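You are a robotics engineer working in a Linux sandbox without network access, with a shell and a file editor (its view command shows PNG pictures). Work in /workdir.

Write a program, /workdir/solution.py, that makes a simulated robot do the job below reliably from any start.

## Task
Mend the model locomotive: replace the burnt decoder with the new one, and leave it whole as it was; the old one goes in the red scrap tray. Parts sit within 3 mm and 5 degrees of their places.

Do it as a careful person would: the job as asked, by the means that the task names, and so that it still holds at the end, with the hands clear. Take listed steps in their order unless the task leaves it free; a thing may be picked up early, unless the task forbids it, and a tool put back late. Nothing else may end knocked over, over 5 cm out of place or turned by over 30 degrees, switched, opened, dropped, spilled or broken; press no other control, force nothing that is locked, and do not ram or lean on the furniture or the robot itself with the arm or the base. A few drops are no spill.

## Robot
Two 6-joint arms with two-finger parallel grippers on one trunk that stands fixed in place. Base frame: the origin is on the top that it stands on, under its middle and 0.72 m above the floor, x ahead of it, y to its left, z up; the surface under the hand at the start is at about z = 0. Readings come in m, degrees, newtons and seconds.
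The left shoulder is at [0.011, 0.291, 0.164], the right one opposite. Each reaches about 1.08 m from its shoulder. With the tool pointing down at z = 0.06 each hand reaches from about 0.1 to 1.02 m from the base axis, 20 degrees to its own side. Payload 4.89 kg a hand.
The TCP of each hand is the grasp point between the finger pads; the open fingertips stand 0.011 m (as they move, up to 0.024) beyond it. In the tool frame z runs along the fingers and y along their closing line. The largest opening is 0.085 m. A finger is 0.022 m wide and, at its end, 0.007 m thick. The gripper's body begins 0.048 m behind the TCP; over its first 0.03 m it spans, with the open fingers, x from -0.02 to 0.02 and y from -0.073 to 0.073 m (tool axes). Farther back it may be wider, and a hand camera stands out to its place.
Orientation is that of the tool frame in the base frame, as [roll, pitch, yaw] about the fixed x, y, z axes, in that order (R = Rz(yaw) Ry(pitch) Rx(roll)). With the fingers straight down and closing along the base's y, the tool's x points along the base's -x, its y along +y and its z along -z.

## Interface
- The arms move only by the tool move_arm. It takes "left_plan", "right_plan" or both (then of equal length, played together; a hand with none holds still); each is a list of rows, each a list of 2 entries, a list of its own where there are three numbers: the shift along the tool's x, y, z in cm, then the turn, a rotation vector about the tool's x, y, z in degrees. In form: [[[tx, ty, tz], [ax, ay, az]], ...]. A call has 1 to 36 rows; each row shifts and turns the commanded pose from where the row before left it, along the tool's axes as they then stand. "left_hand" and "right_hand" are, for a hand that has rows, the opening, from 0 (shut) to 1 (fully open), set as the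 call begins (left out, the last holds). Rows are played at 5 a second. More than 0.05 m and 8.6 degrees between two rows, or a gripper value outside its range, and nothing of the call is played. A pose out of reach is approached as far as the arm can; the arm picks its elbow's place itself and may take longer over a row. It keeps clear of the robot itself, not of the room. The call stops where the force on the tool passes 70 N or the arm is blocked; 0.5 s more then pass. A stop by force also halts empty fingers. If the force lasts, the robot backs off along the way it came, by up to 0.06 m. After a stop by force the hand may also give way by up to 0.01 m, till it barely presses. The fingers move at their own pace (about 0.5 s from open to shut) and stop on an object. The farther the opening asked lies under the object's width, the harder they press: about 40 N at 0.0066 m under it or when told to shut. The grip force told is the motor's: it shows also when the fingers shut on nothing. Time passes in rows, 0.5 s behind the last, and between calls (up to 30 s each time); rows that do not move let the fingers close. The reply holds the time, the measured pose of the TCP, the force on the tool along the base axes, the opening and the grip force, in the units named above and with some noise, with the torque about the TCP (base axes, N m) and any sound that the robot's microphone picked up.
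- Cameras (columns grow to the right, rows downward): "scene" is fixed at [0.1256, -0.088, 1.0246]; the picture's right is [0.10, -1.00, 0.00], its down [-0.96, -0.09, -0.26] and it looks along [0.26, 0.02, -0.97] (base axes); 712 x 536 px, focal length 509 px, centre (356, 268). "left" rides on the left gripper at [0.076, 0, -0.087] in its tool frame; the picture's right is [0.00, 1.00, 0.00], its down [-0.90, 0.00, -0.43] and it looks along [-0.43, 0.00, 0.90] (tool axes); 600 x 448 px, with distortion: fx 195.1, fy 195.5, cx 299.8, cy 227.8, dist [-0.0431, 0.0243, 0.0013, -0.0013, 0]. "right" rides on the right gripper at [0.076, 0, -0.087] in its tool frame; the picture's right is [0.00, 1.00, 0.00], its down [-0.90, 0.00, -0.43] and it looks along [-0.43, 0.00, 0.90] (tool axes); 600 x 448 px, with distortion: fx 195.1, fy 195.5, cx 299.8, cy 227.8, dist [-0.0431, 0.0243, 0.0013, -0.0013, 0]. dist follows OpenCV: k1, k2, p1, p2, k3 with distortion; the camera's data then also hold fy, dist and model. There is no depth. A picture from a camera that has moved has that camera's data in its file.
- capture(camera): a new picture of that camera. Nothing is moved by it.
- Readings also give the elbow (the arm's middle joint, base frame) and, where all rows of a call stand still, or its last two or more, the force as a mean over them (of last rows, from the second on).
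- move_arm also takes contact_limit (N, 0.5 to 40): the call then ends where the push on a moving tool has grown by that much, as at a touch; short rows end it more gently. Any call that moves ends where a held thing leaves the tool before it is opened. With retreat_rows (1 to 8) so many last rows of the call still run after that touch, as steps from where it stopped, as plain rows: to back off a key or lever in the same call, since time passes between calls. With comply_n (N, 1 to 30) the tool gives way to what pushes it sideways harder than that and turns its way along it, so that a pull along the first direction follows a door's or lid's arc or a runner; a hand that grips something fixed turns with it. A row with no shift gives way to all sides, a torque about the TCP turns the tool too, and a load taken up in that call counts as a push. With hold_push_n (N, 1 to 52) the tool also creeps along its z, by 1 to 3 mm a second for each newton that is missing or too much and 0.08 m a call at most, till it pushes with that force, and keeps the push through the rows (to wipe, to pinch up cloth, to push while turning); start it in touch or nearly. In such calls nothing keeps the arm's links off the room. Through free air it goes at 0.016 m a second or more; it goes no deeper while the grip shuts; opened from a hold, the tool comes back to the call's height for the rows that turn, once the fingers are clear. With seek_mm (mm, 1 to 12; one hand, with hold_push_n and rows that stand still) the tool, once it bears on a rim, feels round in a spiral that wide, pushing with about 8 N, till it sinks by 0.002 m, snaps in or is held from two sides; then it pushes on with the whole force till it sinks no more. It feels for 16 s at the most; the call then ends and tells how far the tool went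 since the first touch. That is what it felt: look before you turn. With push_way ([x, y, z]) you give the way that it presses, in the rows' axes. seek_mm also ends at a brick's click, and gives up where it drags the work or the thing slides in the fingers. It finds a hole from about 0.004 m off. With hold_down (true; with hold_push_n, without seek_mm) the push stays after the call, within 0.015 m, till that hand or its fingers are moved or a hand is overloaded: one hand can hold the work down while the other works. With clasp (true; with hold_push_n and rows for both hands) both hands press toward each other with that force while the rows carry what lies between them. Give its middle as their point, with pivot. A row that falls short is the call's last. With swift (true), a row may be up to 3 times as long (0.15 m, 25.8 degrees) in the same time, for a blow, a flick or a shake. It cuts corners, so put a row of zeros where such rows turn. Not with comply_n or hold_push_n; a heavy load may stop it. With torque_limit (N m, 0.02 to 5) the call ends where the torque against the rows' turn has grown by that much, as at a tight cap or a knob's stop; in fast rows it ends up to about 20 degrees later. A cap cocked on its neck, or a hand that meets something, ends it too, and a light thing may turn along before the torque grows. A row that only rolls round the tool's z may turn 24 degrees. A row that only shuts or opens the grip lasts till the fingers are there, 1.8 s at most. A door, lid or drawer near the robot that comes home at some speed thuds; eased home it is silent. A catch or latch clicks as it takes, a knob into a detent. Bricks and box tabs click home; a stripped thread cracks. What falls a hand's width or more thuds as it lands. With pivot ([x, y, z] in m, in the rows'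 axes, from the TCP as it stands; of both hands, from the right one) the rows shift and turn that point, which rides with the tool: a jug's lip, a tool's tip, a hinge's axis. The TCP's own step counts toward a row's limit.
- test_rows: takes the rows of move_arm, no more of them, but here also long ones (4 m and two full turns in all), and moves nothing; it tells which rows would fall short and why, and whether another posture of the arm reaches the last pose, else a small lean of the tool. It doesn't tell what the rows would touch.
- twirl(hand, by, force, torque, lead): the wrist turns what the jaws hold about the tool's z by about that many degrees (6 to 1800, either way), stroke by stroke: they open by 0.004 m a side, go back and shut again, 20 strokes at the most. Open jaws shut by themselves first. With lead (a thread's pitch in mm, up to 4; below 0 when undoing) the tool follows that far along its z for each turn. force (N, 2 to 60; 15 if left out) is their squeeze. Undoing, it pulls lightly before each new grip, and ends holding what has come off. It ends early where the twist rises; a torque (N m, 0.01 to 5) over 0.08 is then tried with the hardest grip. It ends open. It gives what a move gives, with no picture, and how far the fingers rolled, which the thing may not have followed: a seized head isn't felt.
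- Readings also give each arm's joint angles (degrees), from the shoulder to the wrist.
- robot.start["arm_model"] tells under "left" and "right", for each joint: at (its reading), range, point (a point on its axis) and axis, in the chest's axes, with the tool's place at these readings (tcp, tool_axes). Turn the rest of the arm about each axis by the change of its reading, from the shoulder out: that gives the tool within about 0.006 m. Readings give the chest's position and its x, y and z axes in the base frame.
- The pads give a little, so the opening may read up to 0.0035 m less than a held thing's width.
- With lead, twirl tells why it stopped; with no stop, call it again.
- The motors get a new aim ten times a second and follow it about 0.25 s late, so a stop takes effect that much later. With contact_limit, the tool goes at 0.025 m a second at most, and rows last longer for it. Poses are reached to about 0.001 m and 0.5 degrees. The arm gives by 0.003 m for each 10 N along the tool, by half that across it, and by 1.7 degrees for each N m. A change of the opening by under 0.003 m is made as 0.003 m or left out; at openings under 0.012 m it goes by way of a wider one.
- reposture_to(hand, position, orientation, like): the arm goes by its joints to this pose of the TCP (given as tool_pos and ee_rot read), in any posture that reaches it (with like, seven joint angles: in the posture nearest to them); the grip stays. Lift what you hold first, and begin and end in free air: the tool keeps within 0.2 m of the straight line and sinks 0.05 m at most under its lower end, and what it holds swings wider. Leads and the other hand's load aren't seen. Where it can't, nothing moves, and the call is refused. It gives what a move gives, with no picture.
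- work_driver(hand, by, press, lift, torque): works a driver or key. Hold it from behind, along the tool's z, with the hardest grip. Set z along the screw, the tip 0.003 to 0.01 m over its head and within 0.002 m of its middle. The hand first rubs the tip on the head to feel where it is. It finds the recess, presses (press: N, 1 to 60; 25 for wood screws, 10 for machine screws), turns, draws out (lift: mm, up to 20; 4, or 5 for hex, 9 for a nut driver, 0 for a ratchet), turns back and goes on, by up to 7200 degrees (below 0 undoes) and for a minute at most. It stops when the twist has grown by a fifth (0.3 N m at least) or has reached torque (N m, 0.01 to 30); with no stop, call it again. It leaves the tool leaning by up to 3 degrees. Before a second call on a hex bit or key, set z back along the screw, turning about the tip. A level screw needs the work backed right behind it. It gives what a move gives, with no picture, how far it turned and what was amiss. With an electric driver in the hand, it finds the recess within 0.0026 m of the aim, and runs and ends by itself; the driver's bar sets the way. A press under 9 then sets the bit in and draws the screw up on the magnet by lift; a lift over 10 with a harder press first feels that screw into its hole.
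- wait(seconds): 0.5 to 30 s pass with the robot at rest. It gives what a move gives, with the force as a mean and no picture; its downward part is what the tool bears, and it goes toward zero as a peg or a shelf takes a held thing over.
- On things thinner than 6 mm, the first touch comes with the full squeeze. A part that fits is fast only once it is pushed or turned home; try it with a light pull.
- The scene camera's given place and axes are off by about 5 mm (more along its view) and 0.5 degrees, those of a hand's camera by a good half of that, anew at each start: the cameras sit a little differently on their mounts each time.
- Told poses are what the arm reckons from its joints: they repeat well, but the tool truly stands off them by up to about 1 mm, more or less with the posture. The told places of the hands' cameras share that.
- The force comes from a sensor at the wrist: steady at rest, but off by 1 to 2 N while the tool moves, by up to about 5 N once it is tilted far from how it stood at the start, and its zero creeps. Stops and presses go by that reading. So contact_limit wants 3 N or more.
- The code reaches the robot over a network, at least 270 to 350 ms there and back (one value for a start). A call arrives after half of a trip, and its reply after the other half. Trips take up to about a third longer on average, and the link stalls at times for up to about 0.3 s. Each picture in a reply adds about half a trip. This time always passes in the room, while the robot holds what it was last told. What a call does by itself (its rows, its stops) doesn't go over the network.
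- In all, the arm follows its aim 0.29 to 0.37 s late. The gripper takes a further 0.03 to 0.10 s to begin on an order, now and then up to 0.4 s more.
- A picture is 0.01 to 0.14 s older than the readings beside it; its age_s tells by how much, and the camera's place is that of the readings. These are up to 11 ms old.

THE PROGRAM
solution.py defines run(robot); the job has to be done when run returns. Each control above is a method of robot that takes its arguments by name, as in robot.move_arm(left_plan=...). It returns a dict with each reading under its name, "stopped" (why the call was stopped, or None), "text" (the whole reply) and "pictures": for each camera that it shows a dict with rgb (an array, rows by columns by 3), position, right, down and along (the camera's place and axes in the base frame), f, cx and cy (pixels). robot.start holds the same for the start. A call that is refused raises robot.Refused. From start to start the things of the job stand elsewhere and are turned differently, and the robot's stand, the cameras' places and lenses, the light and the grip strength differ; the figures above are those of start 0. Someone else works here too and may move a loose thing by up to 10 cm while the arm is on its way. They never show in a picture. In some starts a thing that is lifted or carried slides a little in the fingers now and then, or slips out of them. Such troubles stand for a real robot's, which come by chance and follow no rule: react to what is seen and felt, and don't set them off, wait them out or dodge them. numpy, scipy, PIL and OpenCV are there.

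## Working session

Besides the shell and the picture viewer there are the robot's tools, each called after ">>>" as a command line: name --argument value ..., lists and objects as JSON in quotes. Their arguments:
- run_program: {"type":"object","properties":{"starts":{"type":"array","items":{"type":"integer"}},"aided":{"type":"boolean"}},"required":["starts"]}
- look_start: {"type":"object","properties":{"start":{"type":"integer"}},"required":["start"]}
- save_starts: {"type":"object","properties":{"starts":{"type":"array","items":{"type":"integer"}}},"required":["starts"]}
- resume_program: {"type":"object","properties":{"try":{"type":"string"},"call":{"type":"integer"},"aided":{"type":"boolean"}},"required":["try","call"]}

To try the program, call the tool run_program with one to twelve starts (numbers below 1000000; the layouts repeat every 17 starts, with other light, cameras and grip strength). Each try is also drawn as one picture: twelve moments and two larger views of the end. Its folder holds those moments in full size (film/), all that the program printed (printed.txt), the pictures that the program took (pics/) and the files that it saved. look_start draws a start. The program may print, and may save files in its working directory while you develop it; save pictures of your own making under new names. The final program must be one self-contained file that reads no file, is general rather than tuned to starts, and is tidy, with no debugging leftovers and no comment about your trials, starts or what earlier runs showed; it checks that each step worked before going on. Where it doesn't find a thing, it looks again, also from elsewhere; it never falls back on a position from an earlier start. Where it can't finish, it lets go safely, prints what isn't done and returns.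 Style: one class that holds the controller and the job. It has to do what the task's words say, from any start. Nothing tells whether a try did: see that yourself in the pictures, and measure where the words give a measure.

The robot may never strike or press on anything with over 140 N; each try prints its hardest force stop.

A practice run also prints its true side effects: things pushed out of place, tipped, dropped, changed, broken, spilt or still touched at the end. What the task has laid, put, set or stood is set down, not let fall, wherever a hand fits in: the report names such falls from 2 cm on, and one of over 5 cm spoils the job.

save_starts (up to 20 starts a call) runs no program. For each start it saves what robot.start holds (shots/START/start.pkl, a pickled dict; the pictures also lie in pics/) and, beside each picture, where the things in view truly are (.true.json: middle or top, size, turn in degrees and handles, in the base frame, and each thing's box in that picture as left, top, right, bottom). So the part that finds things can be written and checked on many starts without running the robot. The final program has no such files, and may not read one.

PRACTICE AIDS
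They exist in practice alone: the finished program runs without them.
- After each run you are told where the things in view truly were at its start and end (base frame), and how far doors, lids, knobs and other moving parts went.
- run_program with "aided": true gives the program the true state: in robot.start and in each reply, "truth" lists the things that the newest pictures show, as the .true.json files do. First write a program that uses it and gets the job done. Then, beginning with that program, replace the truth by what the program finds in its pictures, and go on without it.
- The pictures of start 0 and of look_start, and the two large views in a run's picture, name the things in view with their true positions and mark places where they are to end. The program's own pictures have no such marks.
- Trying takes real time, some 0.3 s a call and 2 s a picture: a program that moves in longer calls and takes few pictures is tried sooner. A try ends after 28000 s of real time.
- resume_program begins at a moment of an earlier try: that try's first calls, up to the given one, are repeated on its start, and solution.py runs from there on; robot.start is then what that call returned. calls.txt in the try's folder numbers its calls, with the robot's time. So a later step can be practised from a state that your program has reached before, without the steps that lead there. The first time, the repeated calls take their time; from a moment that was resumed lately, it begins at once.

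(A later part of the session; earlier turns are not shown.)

View /tmp/a.png

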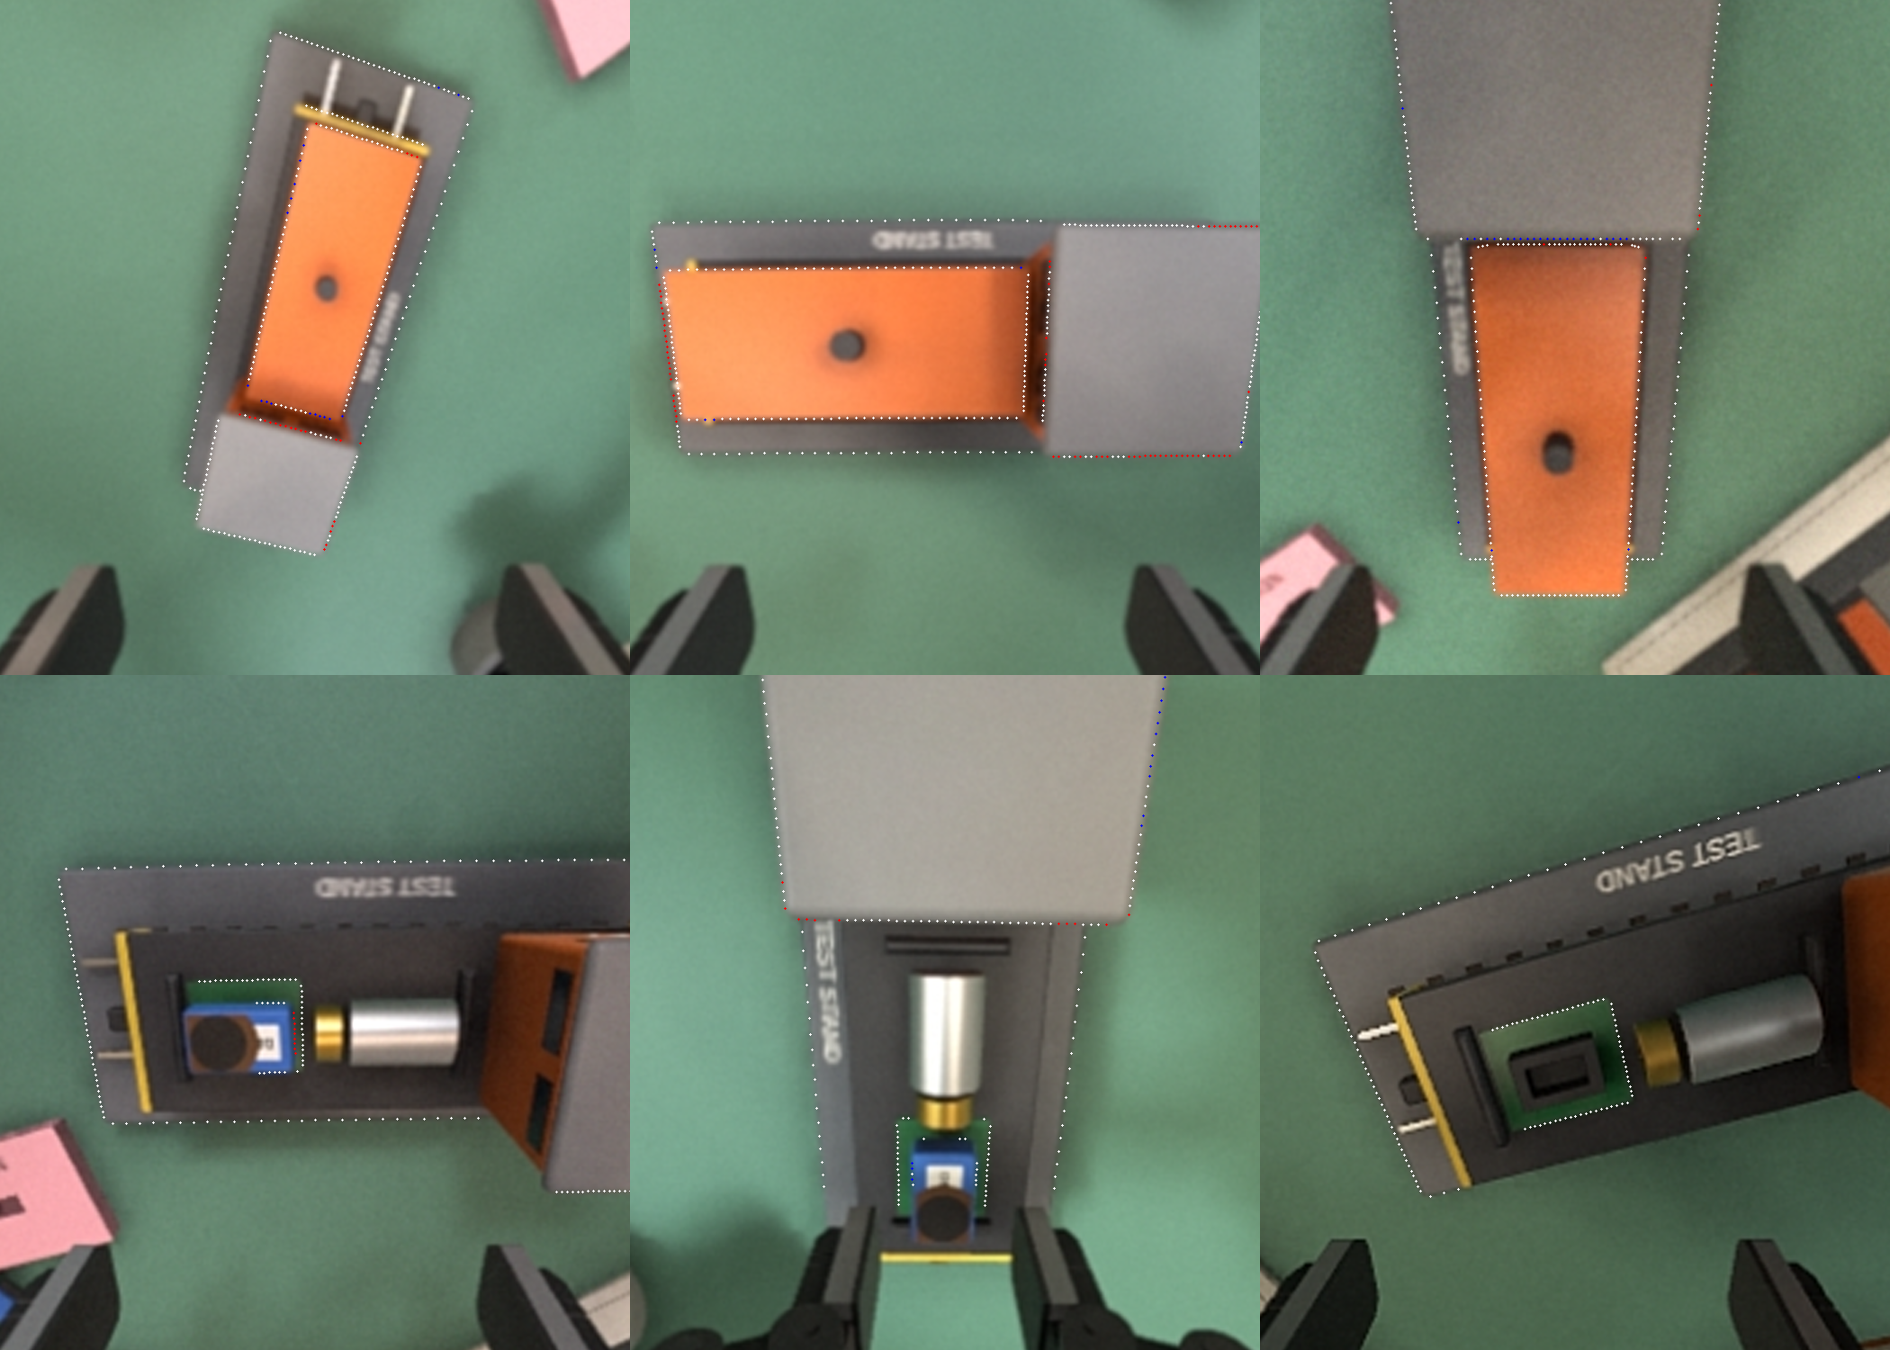

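```bash
cd /workdir; ls; ls dev runs; cat dev/motion.py
```

```text
dev
pics
runs
shots
solution.py
start0
dev:
ba.py
base.py
data.py
e1.py
e2.py
e3.py
e4.py
e5.py
mont.py
motion.py
mounts.pkl
vis.py

runs:
002_start0
003_start0
004_start0
005_start0
006_start5
006_start8
007_start0
007_start12
007_start2
007_start5
008_start0
008_start11
008_start2
008_start3
008_start5
008_start7
008_start9
import numpy as np
import cv2
from scipy.spatial.transform import Rotation

MM = 0.001
X, Y, Z = np.eye(3)


def turned(vector):
    """Rotation matrix of a rotation vector in degrees."""
    return cv2.Rodrigues(np.radians(np.asarray(vector, float)))[0]


def turn_of(matrix):
    """Rotation vector, in degrees, of a rotation matrix."""
    return Rotation.from_matrix(matrix[:3, :3]).as_rotvec(degrees=True)


def frame(place=(0, 0, 0), axes=np.eye(3)):
    pose = np.eye(4)
    pose[:3, :3], pose[:3, 3] = axes, place
    return pose


def inverse(pose):
    return frame(-pose[:3, :3].T @ pose[:3, 3], pose[:3, :3].T)


def carried(pose, points):
    return np.asarray(points) @ pose[:3, :3].T + pose[:3, 3]


def raised(pose, height):
    return frame(Z * height) @ pose


def heading(pose):
    return np.degrees(np.arctan2(pose[1, 0], pose[0, 0]))


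def wrapped(angle):
    return (angle + 180) % 360 - 180


def pointing_down(yaw, lean=0):
    """Tool axes with the camera looking toward yaw; a positive lean lifts the camera."""
    return turned(Z * yaw) @ turned(Y * (180 + lean))


def boxes(*limits):
    """Boxes from (x0, x1, y0, y1, z0, z1) in mm, as an array [box, low or high, axis] in m."""
    return np.array(limits, float).reshape(-1, 3, 2).transpose(0, 2, 1) * MM


MAST = boxes((-110, 75, -50, 50, 0, 130), (-60, 25, -35, 35, 0, 1200))


class Trouble(Exception):
    """A step did not go as planned."""


class Motion:
    def __init__(self, robot):
        self.robot = robot
        self.state = robot.start
        self.arms = robot.start["arm_model"]
        self.chest = frame(self.state["chest position"], np.array(self.state["chest axes"]).T)
        self.obstacles = {"mast": (np.eye(4), MAST)}
        self.idle_arm = self.arm_spheres("right", self.joints("right"))

    # Kinematics and clearance

    def tool(self, hand="left"):
        axes = Rotation.from_euler("xyz", self.state[hand + "_ee_rot"], degrees=True).as_matrix()
        return frame(self.state[hand + "_tool_pos"], axes)

    def joints(self, hand="left"):
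        return np.array(self.state[hand + "_joint angles"], float)

    def chain(self, hand, angles):
        """The joints' points and axes and the tool's pose at these joint angles."""
        arm, pose, points, axes = self.arms[hand], self.chest, [], []
        for point, axis, change in zip(np.array(arm["point"]), np.array(arm["axis"]), angles - arm["at"]):
            points.append(carried(pose, point))
            axes.append(pose[:3, :3] @ axis)
            turn = turned(axis * change)
            pose = pose @ frame(point - turn @ point, turn)
        return np.array(points), np.array(axes), pose @ frame(arm["tcp"], np.array(arm["tool_axes"]).T)

    def solve(self, goal, angles):
        """The left arm's joint angles, next to the given ones, that reach a pose; None if there are none."""
        for _ in range(25):
            points, axes, tool = self.chain("left", angles)
            miss = np.r_[goal[:3, 3] - tool[:3, 3], 0.3 * np.radians(turn_of(goal @ inverse(tool)))]
            if np.linalg.norm(miss) < 1.5 * MM:
                return angles
            jacobian = np.c_[np.cross(axes, tool[:3, 3] - points), 0.3 * axes]
            step = np.degrees(jacobian @ np.linalg.solve(jacobian.T @ jacobian + 1e-4 * np.eye(6), miss))
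            angles = angles + step * min(1, 30 / np.abs(step).max())
        return None

    def arm_spheres(self, hand, angles):
        """Spheres (x, y, z, radius) that cover the arm down to the gripper's body."""
        points, axes, tool = self.chain(hand, angles)
        base, shoulder, _, elbow, wrist1, wrist2, wrist3 = points
        knuckle = elbow + axes[1] * ((shoulder - elbow) @ axes[1])
        links = [(base * [1, 1, 0], base, 0.075), (base, base + 1.15 * (shoulder - base), 0.065),
                 (shoulder, knuckle, 0.06), (knuckle, elbow, 0.065), (elbow, wrist1, 0.05),
                 (wrist1 + 0.15 * (wrist1 - wrist2), wrist2, 0.045), (wrist2, wrist3, 0.045),
                 (wrist3 - 0.02 * tool[:3, 2], carried(tool, -0.105 * Z), 0.045)]
        return np.array([np.r_[point, radius] for a, b, radius in links
                         for point in np.linspace(a, b, 2 + int(np.linalg.norm(b - a) / 0.04))])

    @staticmethod
    def reach_of_tips(opening):
        """How far the fingertips stand beyond the TCP; they advance as they shut."""
        return np.sqrt(0.057 ** 2 - (opening / 2 - 0.0055) ** 2) - 0.0324

    def hand_spheres(self, opening):
        """Spheres in the tool frame that cover fingers, knuckles and camera."""
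        tip, pad = self.reach_of_tips(opening), opening / 2
        finger = [(x, pad + 0.0035, tip - back, 0.0035) for x in (-0.0075, 0, 0.0075) for back in (0.0035, 0.011, 0.019)]
        finger += [(x, pad + 0.008, tip - back, 0.009) for x in (-0.005, 0.005) for back in (0.031, 0.043)]
        finger += [(0, pad * 0.7 + 0.026, tip - 0.06, 0.018), (0, pad * 0.35 + 0.04, -0.068, 0.022)]
        body = [(0, 0, -0.068, 0.022), (0.076, 0, -0.098, 0.032), (0.045, 0, -0.12, 0.025)]
        return np.vstack([finger, np.array(finger) * [1, -1, 1, 1], body])

    def gap(self, spheres, ignore=()):
        """For each sphere, the distance to the nearest known thing."""
        centres = spheres[:, :3]
        gaps = [centres[:, 2] if "mat" not in ignore else np.ones(len(centres)),
                (np.linalg.norm(centres[:, None] - self.idle_arm[:, :3], axis=2) - self.idle_arm[:, 3]).min(1)]
        for name, (pose, parts) in self.obstacles.items():
            if name not in ignore:
                local = carried(inverse(pose), centres)[:, None]
                out = np.maximum(parts[:, 0] - local, local - parts[:, 1])
                gaps.append((np.linalg.norm(np.maximum(out, 0), axis=2) + np.minimum(out.max(2), 0)).min(1))
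        return np.min(gaps, 0) - spheres[:, 3]

    def room(self, pose, angles, hand, margin, ignore=()):
        """The room left, beyond the margin, around the left arm and the hand's spheres; negative if there is none."""
        ranges = np.array(self.arms["left"]["range"])[[0, 1, 3, 4, 5, 6]]
        bent = angles[[0, 1, 3, 4, 5, 6]]
        if np.any(bent < ranges[:, 0] + 4) or np.any(bent > ranges[:, 1] - 4) or bent[1] < -33 or not 20 < bent[4] < 160:
            return -1.0
        arm = self.gap(self.arm_spheres("left", angles)[12:], ignore).min() - 0.012
        return min(arm, self.gap(np.c_[carried(pose, hand[:, :3]), hand[:, 3]], ignore).min() - margin)

    def posture(self, pose):
        """The left arm's joint angles at a pose, in its usual posture."""
        base = carried(self.chest, self.arms["left"]["point"][0])
        swing = -np.degrees(np.arctan2(pose[1, 3] - base[1], pose[0, 3] - base[0])) - 12
        roll = wrapped(heading(pose) + 180 + swing)
        angles = self.solve(pose, np.array([swing, 10, 0, 105, 115, 90, roll]))
        return None if angles is None else np.r_[angles[:6], wrapped(angles[6])]

    def fits(self, pose, hand, margin, ignore=()):
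        angles = self.posture(pose)
        return angles is not None and self.room(pose, angles, hand, margin, ignore) > 0

    # Motion

    @staticmethod
    def between(start, goal, step=0.035, winding=0):
        """Poses along a straight line; winding adds whole turns about the vertical."""
        change = goal[:3, :3] @ start[:3, :3].T
        x, y, z, w = Rotation.from_matrix(change).as_quat()
        spin = wrapped(2 * np.degrees(np.arctan2(z, w))) + 360 * winding
        tilt = turn_of(turned(-Z * spin) @ change)
        shift = goal[:3, 3] - start[:3, 3]
        count = 1 + int(max(np.linalg.norm(shift) / step, np.hypot(spin, np.linalg.norm(tilt)) / 7.5))
        return [frame(start[:3, 3] + shift * t, turned(Z * spin * t) @ turned(tilt * t) @ start[:3, :3])
                for t in np.arange(1, count + 1) / count]

    def play(self, poses, hand="left", opening=None, **options):
        """Leads the tool through the poses and returns why it stopped early, or None."""
        steps = [inverse(a) @ b for a, b in zip([self.tool(hand)] + poses, poses)]
        rows = [[(step[:3, 3] * 100).tolist(), turn_of(step).tolist()] for step in steps]
        if opening is not None:
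            options[hand + "_hand"] = float(np.clip(opening / 0.085, 0, 1))
        for first in range(0, len(rows), 36):
            self.state = self.robot.move_arm(**{hand + "_plan": rows[first:first + 36]}, **options)
            if self.state["stopped"]:
                return self.state["stopped"]
        return None

    def slide(self, goal, step=0.015, **options):
        return self.play(self.between(self.tool(), goal, step) + [goal] * 2, **options)

    def settle(self, goal):
        """Comes to a pose in free air, to within a fraction of a millimetre."""
        for _ in range(3):
            miss = inverse(self.tool()) @ goal
            if np.linalg.norm(miss[:3, 3]) < 0.25 * MM and np.linalg.norm(turn_of(miss)) < 0.25:
                return
            if self.slide(goal):
                raise Trouble("the arm was stopped: " + self.state["stopped"])

    def route(self, goal, hand, step):
        """The lowest clear way to a pose: up, across and down. None if there is none."""
        start, final = self.tool(), self.posture(goal)
        if final is None:
            return None
        margin = 0.01
        allowed = min(0, self.room(start, self.joints(), hand, margin), self.room(goal, final, hand, margin)) - MM
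        for rise in (0, 0.02, 0.04, 0.07, 0.1, 0.14, 0.2, 0.28):
            height = max(start[2, 3], goal[2, 3]) + rise
            up, over = raised(start, height - start[2, 3]), raised(goal, height - goal[2, 3])
            for inward in (0, 0.08, 0.16):
                for winding in (0, 1, -1):
                    across = self.between(up, over, step, winding)
                    bulge = np.sin(np.pi * np.arange(1, len(across) + 1) / len(across))
                    if inward * np.pi / len(across) > 0.03:
                        continue
                    across = [frame(-X * inward * share) @ pose for pose, share in zip(across, bulge)]
                    poses = self.between(start, up, step) + [up] + across + [over] + self.between(over, goal, step)
                    angles = self.joints()
                    for pose in poses:
                        angles = self.solve(pose, angles)
                        if angles is None or self.room(pose, angles, hand, margin) < max(allowed, -0.5):
                            break
                    else:
                        return poses + [goal] * 2
        return None

    def travel(self, goal, opening=None, load=np.zeros((0, 4))):
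        width = self.state["left_gripper_width"] if opening is None else opening
        poses = self.route(goal, np.vstack([self.hand_spheres(width), load]), 0.025 if len(load) else 0.035)
        if poses is None:
            raise Trouble("there is no clear way for the arm")
        if self.play(poses, opening=opening):
            raise Trouble("the arm was stopped: " + self.state["stopped"])

    def park_idle_arm(self):
        """Stands the right arm upright and turns its shoulder away from the work."""
        start = self.joints("right")
        folded = np.array([min(start[0], -30), -33, 0, 82, 49, 90, start[6]])
        away = np.r_[-140, folded[1:]]
        upright = np.array([-140, -8, 0, 26, 18, 90, start[6]])
        way = np.vstack([np.linspace(start, folded, 14), np.linspace(folded, away, 18), np.linspace(away, upright, 10)])
        poses = [self.chain("right", angles)[2] for angles in way]
        offset = inverse(poses[0]) @ self.tool("right")
        self.play([pose @ offset for pose in poses], "right")
        self.idle_arm = self.arm_spheres("right", self.joints("right"))
```

```bash
cd /workdir; cat dev/vis.py; cat dev/e4.py; cat dev/data.py; cat dev/ba.py; cat dev/mont.py
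```

```text
from types import SimpleNamespace
from scipy import ndimage
from motion import *

# Weights of red, green and blue in which a part is brighter than what lies around it.
TINTS = dict(orange=(1, -0.4, -0.6), blue=(-0.5, -0.5, 1), yellow=(0.5, 0.5, -1), green=(-0.5, 1, -0.5),
             white=(0.7, 0.3, 0), grey=(1, -1.4, 0.4), roof=(0.8, -0.8, 0.8), red=(1, -0.8, -0.2), pink=(1, -1, 0))


def model(*parts):
    """A thing as boxes: each part is (name, tint of its outline or None, rounding in mm, limits in mm)."""
    return SimpleNamespace(names=[p[0] for p in parts], tints=[p[1] for p in parts],
                           rounding=np.array([p[2] for p in parts]) * MM, boxes=boxes(*[p[3] for p in parts]))


HOOD = model(("body", "orange", 0.3, (-49, 49, -20, 20, 0, 38)), ("stack", None, 0, (-4, 4, -4, 4, 38, 49)))
DECODER = model(("body", "blue", 1.2, (-15, 15, -9, 9, -3, 9)), ("label", "white", 0, (-11, 11, -5, 5, 9, 9.1)),
                ("plug", None, 0, (-6, 6, -3, 3, -9, -3)))
CHASSIS = model(("plate", "grey", 1, (-115, 115, -48, 48, 0, 10)), ("deck", None, 0, (-84, 84, -27, 27, 12, 52)),
                ("front", "yellow", 0.3, (83, 86, -27, 27, 25, 53)), ("rear", "yellow", 0.3, (-86, -83, -27, 27, 25, 53)),
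                ("cab", None, 0, (-76, -28, -25, 25, 52, 107)), ("roof", "roof", 1, (-79, -25, -27, 27, 107, 111)),
                ("board", "green", 0, (32, 62, -14, 14, 52, 53)), ("socket", None, 0, (37.5, 56.5, -6.5, 6.5, 53, 61)),
                ("motor", None, 0, (-16, 27, -9, 9, 52, 70)),
                ("bar", None, 0, (63, 68, -17, 17, 52, 58)), ("bar2", None, 0, (-21, -16, -17, 17, 52, 58)))


def cast(parts, origin, directions):
    """Distance along each ray to each box, infinite for a miss: [..., box]."""
    with np.errstate(divide="ignore", invalid="ignore"):
        steps = (parts - origin[..., None, None, :]) / directions[..., None, None, :]
    enter, leave = steps.min(-2).max(-1), steps.max(-2).min(-1)
    return np.where((enter <= leave) & (leave > 0), enter, np.inf)


def nudged(pose, change):
    """The pose shifted (m) and turned (degrees) in its own axes."""
    return pose @ frame(change[:3], turned(change[3:6]))


class Vision:
    mount = np.eye(4)

    def view_of(self, picture, state):
        axes = np.array([picture["right"], picture["down"], picture["along"]]).T
        lens = np.array([[picture["f"], 0, picture["cx"]], [0, picture.get("fy", picture["f"]), picture["cy"]], [0, 0, 1]])
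        tool = frame(state["left_tool_pos"], Rotation.from_euler("xyz", state["left_ee_rot"], degrees=True).as_matrix())
        pad, tip = state["left_gripper_width"] / 2 / MM, Motion.reach_of_tips(state["left_gripper_width"]) / MM
        finger = [(-12.5, 12.5, pad - 0.5, pad + 16, tip - 40, tip + 1.5), (-21, 21, pad - 2, 85, -140, tip - 22)]
        gripper = finger + [(x0, x1, -y1, -y0, z0, z1) for x0, x1, y0, y1, z0, z1 in finger] + [(-40, 40, -60, 60, -140, -62)]
        return SimpleNamespace(rgb=picture["rgb"].astype(np.float32), lens=lens, bend=np.array(picture.get("dist", np.zeros(5)), float),
                               told=frame(picture["position"], Rotation.from_matrix(axes).as_matrix()),
                               tool=tool, gripper=boxes(*gripper))

    def eye(self, view):
        return view.told @ self.mount

    def pixels(self, view, points, eye=None):
        local = carried(inverse(self.eye(view) if eye is None else eye), points)
        x, y = np.moveaxis(local[..., :2] / np.maximum(local[..., 2:], 1e-3), -1, 0)
        k1, k2, p1, p2, _ = view.bend
        r2 = x * x + y * y
        swell = 1 + k1 * r2 + k2 * r2 * r2
        bent = np.stack([x * swell + 2 * p1 * x * y + p2 * (r2 + 2 * x * x), y * swell + 2 * p2 * x * y + p1 * (r2 + 2 * y * y)], -1)
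        return bent * view.lens[[0, 1], [0, 1]] + view.lens[:2, 2]

    def rays(self, view, pixels):
        flat = cv2.undistortPoints(np.asarray(pixels, float).reshape(-1, 1, 2), view.lens, view.bend)[:, 0]
        directions = np.c_[flat, np.ones(len(flat))] @ self.eye(view)[:3, :3].T
        return directions / np.linalg.norm(directions, axis=1, keepdims=True)

    def in_sight(self, view, points, things=()):
        """Which points are inside the picture and hidden neither by the gripper nor by the (pose, boxes) given."""
        spots, origin = self.pixels(view, points), self.eye(view)[:3, 3]
        seen = np.all((spots > 6) & (spots < np.array(view.rgb.shape[1::-1]) - 7), -1)
        for pose, parts in [(view.tool, view.gripper), *things]:
            start = carried(inverse(pose), origin)
            seen &= cast(parts, start, carried(inverse(pose), points) - start).min(-1) > 0.985
        return seen

    def outline(self, view, thing, pose, others, reach):
        """Finds a thing's edges near where the pose puts them: model points, normals, found offsets, weights."""
        origin = carried(inverse(pose), self.eye(view)[:3, 3])
        found = []
        for index, (box, tint, rounding) in enumerate(zip(thing.boxes, thing.tints, thing.rounding)):
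            if tint is None:
                continue
            core = box + [[rounding], [-rounding]]
            facing = np.array([origin < core[0], origin > core[1]])
            if box[1, 2] - box[0, 2] < 0.5 * MM and not origin[2] - box[1, 2] > 0.25 * np.linalg.norm(origin):
                continue
            points, outward, along, units = [], [], [], []
            for a, b, c in ((0, 1, 2), (1, 2, 0), (2, 0, 1)):
                for side_b, side_c in ((0, 0), (0, 1), (1, 0), (1, 1)):
                    if facing[side_b, b] == facing[side_c, c]:
                        continue
                    ends = core.copy()
                    ends[:, b], ends[:, c] = core[side_b, b], core[side_c, c]
                    length = np.linalg.norm(np.diff(self.pixels(view, carried(pose, ends)), axis=0))
                    if length < 6:
                        continue
                    share = np.linspace(2.2 / length, 1 - 2.2 / length, int(min(length / 2, 40)))[:, None]
                    line = ends[0] + share * (ends[1] - ends[0])
                    normal = np.cross(np.eye(3)[a], line - origin)
                    normal /= np.linalg.norm(normal, axis=1, keepdims=True)
                    normal *= np.sign(normal[0] @ (line[0] - box.mean(0)))
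                    points.append(line + rounding * normal)
                    outward.append(normal)
                    along.append(np.tile(np.eye(3)[a], (len(line), 1)))
                    units.append((line - core[0]) / (core[1] - core[0]))
            if not points:
                continue
            points, outward, along, units = np.vstack(points), np.vstack(outward), np.vstack(along), np.vstack(units)
            span = np.linalg.norm(points - origin, axis=1, keepdims=True) / view.lens[0, 0]
            blockers = [(pose, np.delete(thing.boxes, index, 0)), *others]
            seen = self.in_sight(view, carried(pose, points - 1.5 * span * outward), blockers)
            seen &= self.in_sight(view, carried(pose, points + 1.5 * span * outward), blockers)
            if not seen.any():
                continue
            points, outward, along, units = points[seen], outward[seen], along[seen], units[seen]
            spots = self.pixels(view, carried(pose, points))
            tangent = self.pixels(view, carried(pose, points + along * MM)) - spots
            tangent /= np.linalg.norm(tangent, axis=1, keepdims=True)
            normals = tangent[:, ::-1] * [1, -1]
            normals *= np.sign(np.sum(normals * (self.pixels(view, carried(pose, points + outward * MM)) - spots), 1))[:, None]
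            steps = np.arange(-reach - 2, reach + 2.01, 0.25)
            grid = spots[:, None] + steps[:, None] * normals[:, None]
            profile = np.mean([cv2.remap(view.rgb, (grid + k * tangent[:, None]).astype(np.float32), None, cv2.INTER_CUBIC)
                               for k in (-0.8, 0, 0.8)], 0) @ np.array(TINTS[tint])
            fall = -4 * ndimage.gaussian_filter1d(profile, 2.4, axis=1, order=1, mode="nearest")
            peak = np.argmax(fall * np.exp(-0.5 * (steps / (reach + 1)) ** 2), 1).clip(2, len(steps) - 3)
            rows = np.arange(len(peak))
            for _ in range(3):
                peak = (peak + np.sign(fall[rows, peak + 1] - fall[rows, peak - 1]).astype(int)
                        * (np.maximum(fall[rows, peak + 1], fall[rows, peak - 1]) > fall[rows, peak])).clip(2, len(steps) - 3)
            left, top, right = fall[rows, peak - 1], fall[rows, peak], fall[rows, peak + 1]
            offset = steps[peak] + 0.125 * ((left - right) / np.minimum(left - 2 * top + right, -1e-6)).clip(-1, 1)
            weight = ((top - 4) / 10).clip(0, 1) * (np.abs(offset) < reach)
            found.append(np.c_[points, normals, np.sum(spots * normals, 1) + offset, weight, np.full(len(top), index), units, outward, offset])
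        return np.vstack(found) if found else np.zeros((0, 15))
import pickle, builtins
def print(*a): builtins.print(*a,file=open('log.txt','a'))
class Rec:
    """Development wrapper: logs calls and truth."""
    def __init__(s, r): s.r=r; s.start=r.start; s.Refused=r.Refused; s.log=[]; s.truth={}; s.tag=''; s.state=r.start; s.take(r.start)
    def take(s, rep):
        t=rep.get('truth')
        if t:
            for x in (t['things'] if isinstance(t,dict) else t):
                o=s.truth.get(x['name'])
                if o and 'centre' in x and s.state['left_finger_force']<5 and np.linalg.norm(np.subtract(o['centre'],x['centre']))>0.0025: print('   MOVED',x['name'],o['centre'],o['yaw'],'->',x['centre'],x['yaw'],x['tilt'])
                s.truth[x['name']]=x
    def __getattr__(s, n):
        def f(**kw):
            rep=getattr(s.r,n)(**kw); s.take(rep)
            if 'left_tool_pos' in rep:
                s.state=rep
                extra=[l[:200] for l in rep['text'].split('\n') if not l.startswith(('left','right','chest','time_s','truth','head'))]
                if extra: print('   ',rep['time_s'],extra)
            if n=='capture': s.log.append(dict(tag=s.tag,cam=kw['camera'],pic=rep['pictures'][kw['camera']],read={k:v for k,v in s.state.items() if k not in('pictures','arm_model','text','truth')},truth=dict(s.truth)))
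            return rep
        return f
CAM=np.array([0.076,0,-0.087])
def run(robot):
    r=Rec(robot); m=Motion(r); T=r.truth
    def tp(n,dz=None):
        c=np.array(T[n]['centre']); 
        if dz is not None: c[2]=dz
        return frame(c,turned(Z*T[n]['yaw']))
    def obst():
        m.obstacles['leaflet']=(tp('locomotive leaflet',0),boxes(*[(-212,212,-97+i*19,110,0,33.5*(i+1)) for i in range(8)]))
        m.obstacles['loco']=(tp('locomotive chassis',0),boxes((-115,115,-48,48,0,12),(-95,95,-29,29,0,56),(-78,-24,-28,28,0,111),(-24,73,-20,20,0,101)))
        m.obstacles['wall']=(frame((T['locomotive leaflet']['centre'][0]+0.11,0,0)),boxes((0,500,-1000,1000,0,1000)))
        m.obstacles['tray']=(tp('red scrap tray',0),boxes((-60,60,-45,45,0,26)))
    def snap(tag):
        r.tag=tag; r.capture(camera='left')
    def look(target,yaw,lean,dist,tag,aim=0.2,load=np.zeros((0,4))):
        for dy in (0,15,-15,30,-30):
            R=pointing_down(yaw+dy,lean); al=R@np.array([-aim,0,1]); al/=np.linalg.norm(al)
            P=frame(np.array(target)-al*dist-R@CAM,R)
            if m.fits(P,m.hand_spheres(0.085),0.008):
                try: m.travel(P,load=load)
                except Trouble as e: print(tag,e); continue
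                snap(tag); return
        print('no view',tag)
    def grip(w): m.play([m.tool()]*4,opening=w)
    try:
        obst()
        m.park_idle_arm(); print('parked',m.joints('right'),m.state['stopped'])
        m.slide(raised(m.tool(),0.365-m.tool()[2,3]),0.035)
        m.travel(frame((0.29,-0.03,0.36),pointing_down(0,-5))); snap('over'); obst(); m.travel(frame((0.25,-0.18,0.30),pointing_down(0,10))); snap('over')
        r.tag='scene'; r.capture(camera='scene')
        L=tp('locomotive chassis',0); yaw=heading(L)
        for dy,lean,dist in ((180,0,0.22),(90,10,0.16),(0,0,0.22),(-90,10,0.16),(0,0,0.14)):
            look(carried(L,(0.0,0,0.085)),yaw+dy,lean,dist,'cal')
        obst(); H=tp('engine hood'); yaw=heading(H)
        G=frame(H[:3,3]*[1,1,0]+Z*0.088,pointing_down(yaw))
        m.travel(raised(G,0.05),0.06); snap('hoodhover'); m.slide(G); m.settle(G); snap('athood'); grip(0)
        m.slide(raised(G,0.008),0.002); print('hood pull',m.state['left_ft_force'])
        m.slide(raised(G,0.075),0.01); snap('hoodheld')
        spot=np.array([max(0.33,L[0,3]),L[1,3]+0.19,0.036])
        Pk=frame(spot,pointing_down(-30))
        m.slide(raised(Pk,0.127),0.025); snap('hoodheld'); m.slide(raised(Pk,0.008)); snap('hoodheld')
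        m.slide(raised(Pk,-0.004),0.001,contact_limit=4); print('hood down',m.tool()[:3,3]); grip(0.07)
        m.slide(raised(Pk,0.06),opening=0.085)
        m.obstacles['hood']=(frame(spot*[1,1,0],turned(Z*-30)),boxes((-49,49,-20,20,0,49)))
        look(spot*[1,1,0.5],-30,0,0.17,'hoodmat'); look(spot*[1,1,0.5],-110,15,0.17,'hoodmat')
        L=tp('locomotive chassis',0); yaw=heading(L)
        look(carried(L,(0.03,0,0.06)),yaw+90,0,0.16,'open'); look(carried(L,(0.03,0,0.06)),yaw,0,0.16,'open')
        L=tp('locomotive chassis',0); yaw=heading(L); print(T['burnt decoder'],T['locomotive chassis'])
        G=frame(np.array(T['burnt decoder']['centre'])+Z*0.023,pointing_down(yaw))
        m.travel(raised(G,0.05),0.034); m.slide(raised(G,0.025)); snap('oldhover'); m.slide(G); m.settle(G); snap('atold'); grip(0)
        m.slide(raised(G,0.012),0.002); print('old pull',m.state['left_ft_force']); snap('oldheld')
        m.slide(raised(G,0.07),0.01); snap('oldheld'); obst()
        tr=tp('red scrap tray',0); ld=np.array([[0,0,0.023,0.018]])
        for lean,y in ((0,-90),(0,-45),(20,90),(20,180)):
            P=frame(tr[:3,3]+Z*0.075,pointing_down(y,lean))
            if m.fits(raised(P,-0.04),m.hand_spheres(0.02),0,['tray']): break
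        print('tray',lean,y)
        m.travel(P,load=ld); snap('tray'); 
        m.slide(raised(P,-0.03)); m.slide(raised(P,-0.045),0.001,contact_limit=4); print('old down',m.tool()[:3,3]); grip(0.034); m.slide(P); m.slide(raised(P,0.04),opening=0.085); snap('intray')
        if 'new decoder' not in T: m.travel(frame((0.25,-0.2,0.25),pointing_down(-70))); snap('find')
        n=np.array(T['new decoder']['centre'])
        look(n,-60,0,0.2,'new'); n=np.array(T['new decoder']['centre'])
        look(n,-60,-15,0.13,'new',0.3); look(n,30,-15,0.13,'new',0.3); look(n,-150,-15,0.13,'new',0.3); look(n,-150,25,0.11,'new',0.3)
        L=tp('locomotive chassis',0); yaw=heading(L)
        for dy,dist in ((90,0.13),(0,0.13)): look(carried(L,(0.047,0,0.06)),yaw+dy,0,dist,'socket',0.3)
    finally:
        pickle.dump(r.log,open('log.pkl','wb'))
import pickle,glob,sys
sys.path.insert(0,'/workdir/dev')
from mont import mont
def load(d): return pickle.load(open(d+'/log.pkl','rb'))
RUNS=sorted(glob.glob('/workdir/runs/008_*'))+['/workdir/runs/006_start8']
# bundle adjustment of part dimensions (development only)
import sys; sys.path.insert(0,'/workdir/dev')
from vis import *
from data import *
from scipy.optimize import least_squares
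from scipy.sparse import lil_matrix
V=Vision()
def tp(t,z): return frame([t['centre'][0],t['centre'][1],z],turned(Z*t['yaw']))
# dims: (model, part, side, axis, mirrored)
DIMS=[(CHASSIS,'plate',1,0,1),(CHASSIS,'plate',1,1,1),(CHASSIS,'plate',1,2,0),(CHASSIS,'roof',0,0,0),(CHASSIS,'roof',1,0,0),(CHASSIS,'roof',1,1,1),(CHASSIS,'roof',1,2,0),(CHASSIS,'roof',0,2,0),
 (CHASSIS,'front',0,0,0),(CHASSIS,'front',1,0,0),(CHASSIS,'front',1,1,1),(CHASSIS,'front',1,2,0),(CHASSIS,'front',0,2,0),(CHASSIS,'board',0,0,0),(CHASSIS,'board',1,0,0),(CHASSIS,'board',1,1,1),(CHASSIS,'board',1,2,0),
 (HOOD,'body',1,0,1),(HOOD,'body',1,1,1),(HOOD,'body',1,2,0),(DECODER,'body',1,0,1),(DECODER,'body',1,1,1),(DECODER,'body',1,2,0)]
d0=np.array([m.boxes[m.names.index(p),s,a] for m,p,s,a,_ in DIMS]+[0.024,0.047])
def setd(d):
    for (m,p,s,a,mir),x in zip(DIMS,d):
        b=m.boxes[m.names.index(p)]; b[s,a]=x
        if mir: b[1-s,a]=-x
runs=[]
for r in RUNS:
    L=load(r); g=[]
    for k,tags in enumerate((('cal','hoodhover'),('open','oldhover'),('socket',))):
        es=[e for e in L if e['tag'] in tags]
        g.append((tp(es[-1]['truth']['locomotive chassis'],0),[V.view_of(e['pic'],e['read']) for e in es]))
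    runs.append(g)
NP=6+9
def unpack(x,i):
    p=x[len(d0)+1+i*NP:][:NP]
    return nudged(np.eye(4),p[:6]*[MM,MM,MM,1,1,1]),[nudged(runs[i][k][0],[p[6+3*k]*MM,p[7+3*k]*MM,0,0,0,p[8+3*k]]) for k in range(3)]
def things(P,k,d):
    t=[(CHASSIS,P)]
    if k==0: t.append((HOOD,P@frame((d[-2],0,0.052))))
    if k==1: t.append((DECODER,P@frame((d[-1],0,0.064))))
    return t
x=np.r_[d0/MM,0,np.zeros(NP*len(runs))]
for it,reach in enumerate((7,5,3,2,1.5,1.5)):
    d=x[:len(d0)]*MM; setd(d); obs=[]
    for i,g in enumerate(runs):
        V.mount,Ps=unpack(x,i)
        for k in range(3):
            for v in g[k][1]:
                ts=things(Ps[k],k,d)
                for j,(m,P) in enumerate(ts):
                    o=V.outline(v,m,P,[(Q,n.boxes) for n,Q in ts if n is not m],reach)
                    o=o[o[:,6]>0]
                    if m is DECODER: o=o[(o[:,7]==0)&(o[:,0]<-0.004)]
                    if len(o): obs.append((i,k,j,v,o))
    def res(x,split=False):
        d=x[:len(d0)]*MM; setd(d); out=[]; U=[unpack(x,i) for i in range(len(runs))]
        for i,k,j,v,o in obs:
            M,Ps=U[i]; m,P=things(Ps[k],k,d)[j]; ix=o[:,7].astype(int); r=m.rounding[ix][:,None]; b=m.boxes[ix]
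            pts=b[:,0]+r+o[:,8:11]*(b[:,1]-b[:,0]-2*r)+r*o[:,11:14]
            out.append((np.sum(V.pixels(v,carried(P,pts),v.told@M)*o[:,3:5],1)-o[:,5]+x[len(d0)]*0)*o[:,6])
        if split: return out
        return np.concatenate(out+[(x[:len(d0)]-d0/MM)*0.15])
    n=sum(len(o[4]) for o in obs); S=lil_matrix((n+len(d0),len(x)),dtype=int); S[:,:len(d0)+1]=1; a=0
    for i,k,j,v,o in obs: S[a:a+len(o),len(d0)+1+i*NP:len(d0)+1+(i+1)*NP]=1; a+=len(o)
    free=np.ones(len(x),bool)
    sol=least_squares(res,x,jac_sparsity=S,loss='cauchy',f_scale=max(0.3,reach/5),max_nfev=12,x_scale='jac',diff_step=None); x=sol.x
    print(it,n,'mad',np.median(np.abs(res(x))).round(3))
for (m,p,s,a,_),u,w in zip(DIMS+[(0,'hood x',0,0,0),(0,'dec x',0,0,0)],d0,x): print(p,'lo hi'.split()[s],'xyz'[a],round(u/MM,2),'->',round(w,2),end=' | ')
print()
for i,r in enumerate(RUNS): print(r[-7:],x[len(d0)+1+i*NP:][:NP].round(2))
R=res(x,True)
for m in (CHASSIS,HOOD,DECODER):
    for ix,nm in enumerate(m.names):
        e=np.concatenate([r[o[4][:,7]==ix] for r,o in zip(R,obs) if things(np.eye(4),o[1],d)[o[2]][0] is m])
        if len(e): print(nm,len(e),'med %.2f mad %.2f out %.2f'%(np.median(e),np.median(np.abs(e)),np.mean(np.abs(e)>0.8)),end=' | ')
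pickle.dump(({r:unpack(x,i) for i,r in enumerate(RUNS)}),open('/workdir/dev/mounts.pkl','wb'))
ims=[]
for i,k,vi in ((0,0,0),(0,0,1),(3,0,4),(1,1,0),(5,1,2),(6,2,0)):
    v=runs[i][k][1][vi]; V.mount,Ps=unpack(x,i); im=cv2.resize(v.rgb.astype('u1'),None,fx=3,fy=3,interpolation=cv2.INTER_CUBIC)
    for r,o in zip(R,obs):
        if o[3] is v:
            P=things(Ps[k],k,d)[o[2]][1]
            for p,e in zip(V.pixels(v,carried(P,o[4][:,:3])),r): cv2.circle(im,tuple(((p+0.5)*3-0.5).round().astype(int)),1,(255,0,0) if e>0.5 else (0,0,255) if e<-0.5 else (255,255,255),-1)
    ims.append(im[150:900,560:1260])
mont(ims,'/tmp/a.png',3,None,0.9)
import sys
from PIL import Image, ImageDraw
def mont(files, out, cols=3, crop=None, scale=1.0):
    ims=[]
    for f in files:
        im = Image.open(f).convert('RGB') if isinstance(f,str) else Image.fromarray(f)
        if crop: im=im.crop(crop)
        if scale!=1: im=im.resize((int(im.width*scale),int(im.height*scale)),Image.BICUBIC)
        if isinstance(f,str): ImageDraw.Draw(im).text((3,3),'/'.join(f.split('/')[-3::2]),fill=(255,255,0))
        ims.append(im)
    w=max(i.width for i in ims);h=max(i.height for i in ims)
    M=Image.new('RGB',(w*min(cols,len(ims)),h*((len(ims)+cols-1)//cols)))
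    for j,im in enumerate(ims): M.paste(im,((j%cols)*w,(j//cols)*h))
    M.save(out)
if __name__=='__main__':
    import argparse
    a=argparse.ArgumentParser(); a.add_argument('files',nargs='+'); a.add_argument('-o',default='/tmp/a.png'); a.add_argument('-c',type=int,default=3); a.add_argument('-s',type=float,default=1); a.add_argument('--crop')
    a=a.parse_args(); mont(a.files,a.o,a.c,tuple(map(int,a.crop.split(','))) if a.crop else None,a.s)
```

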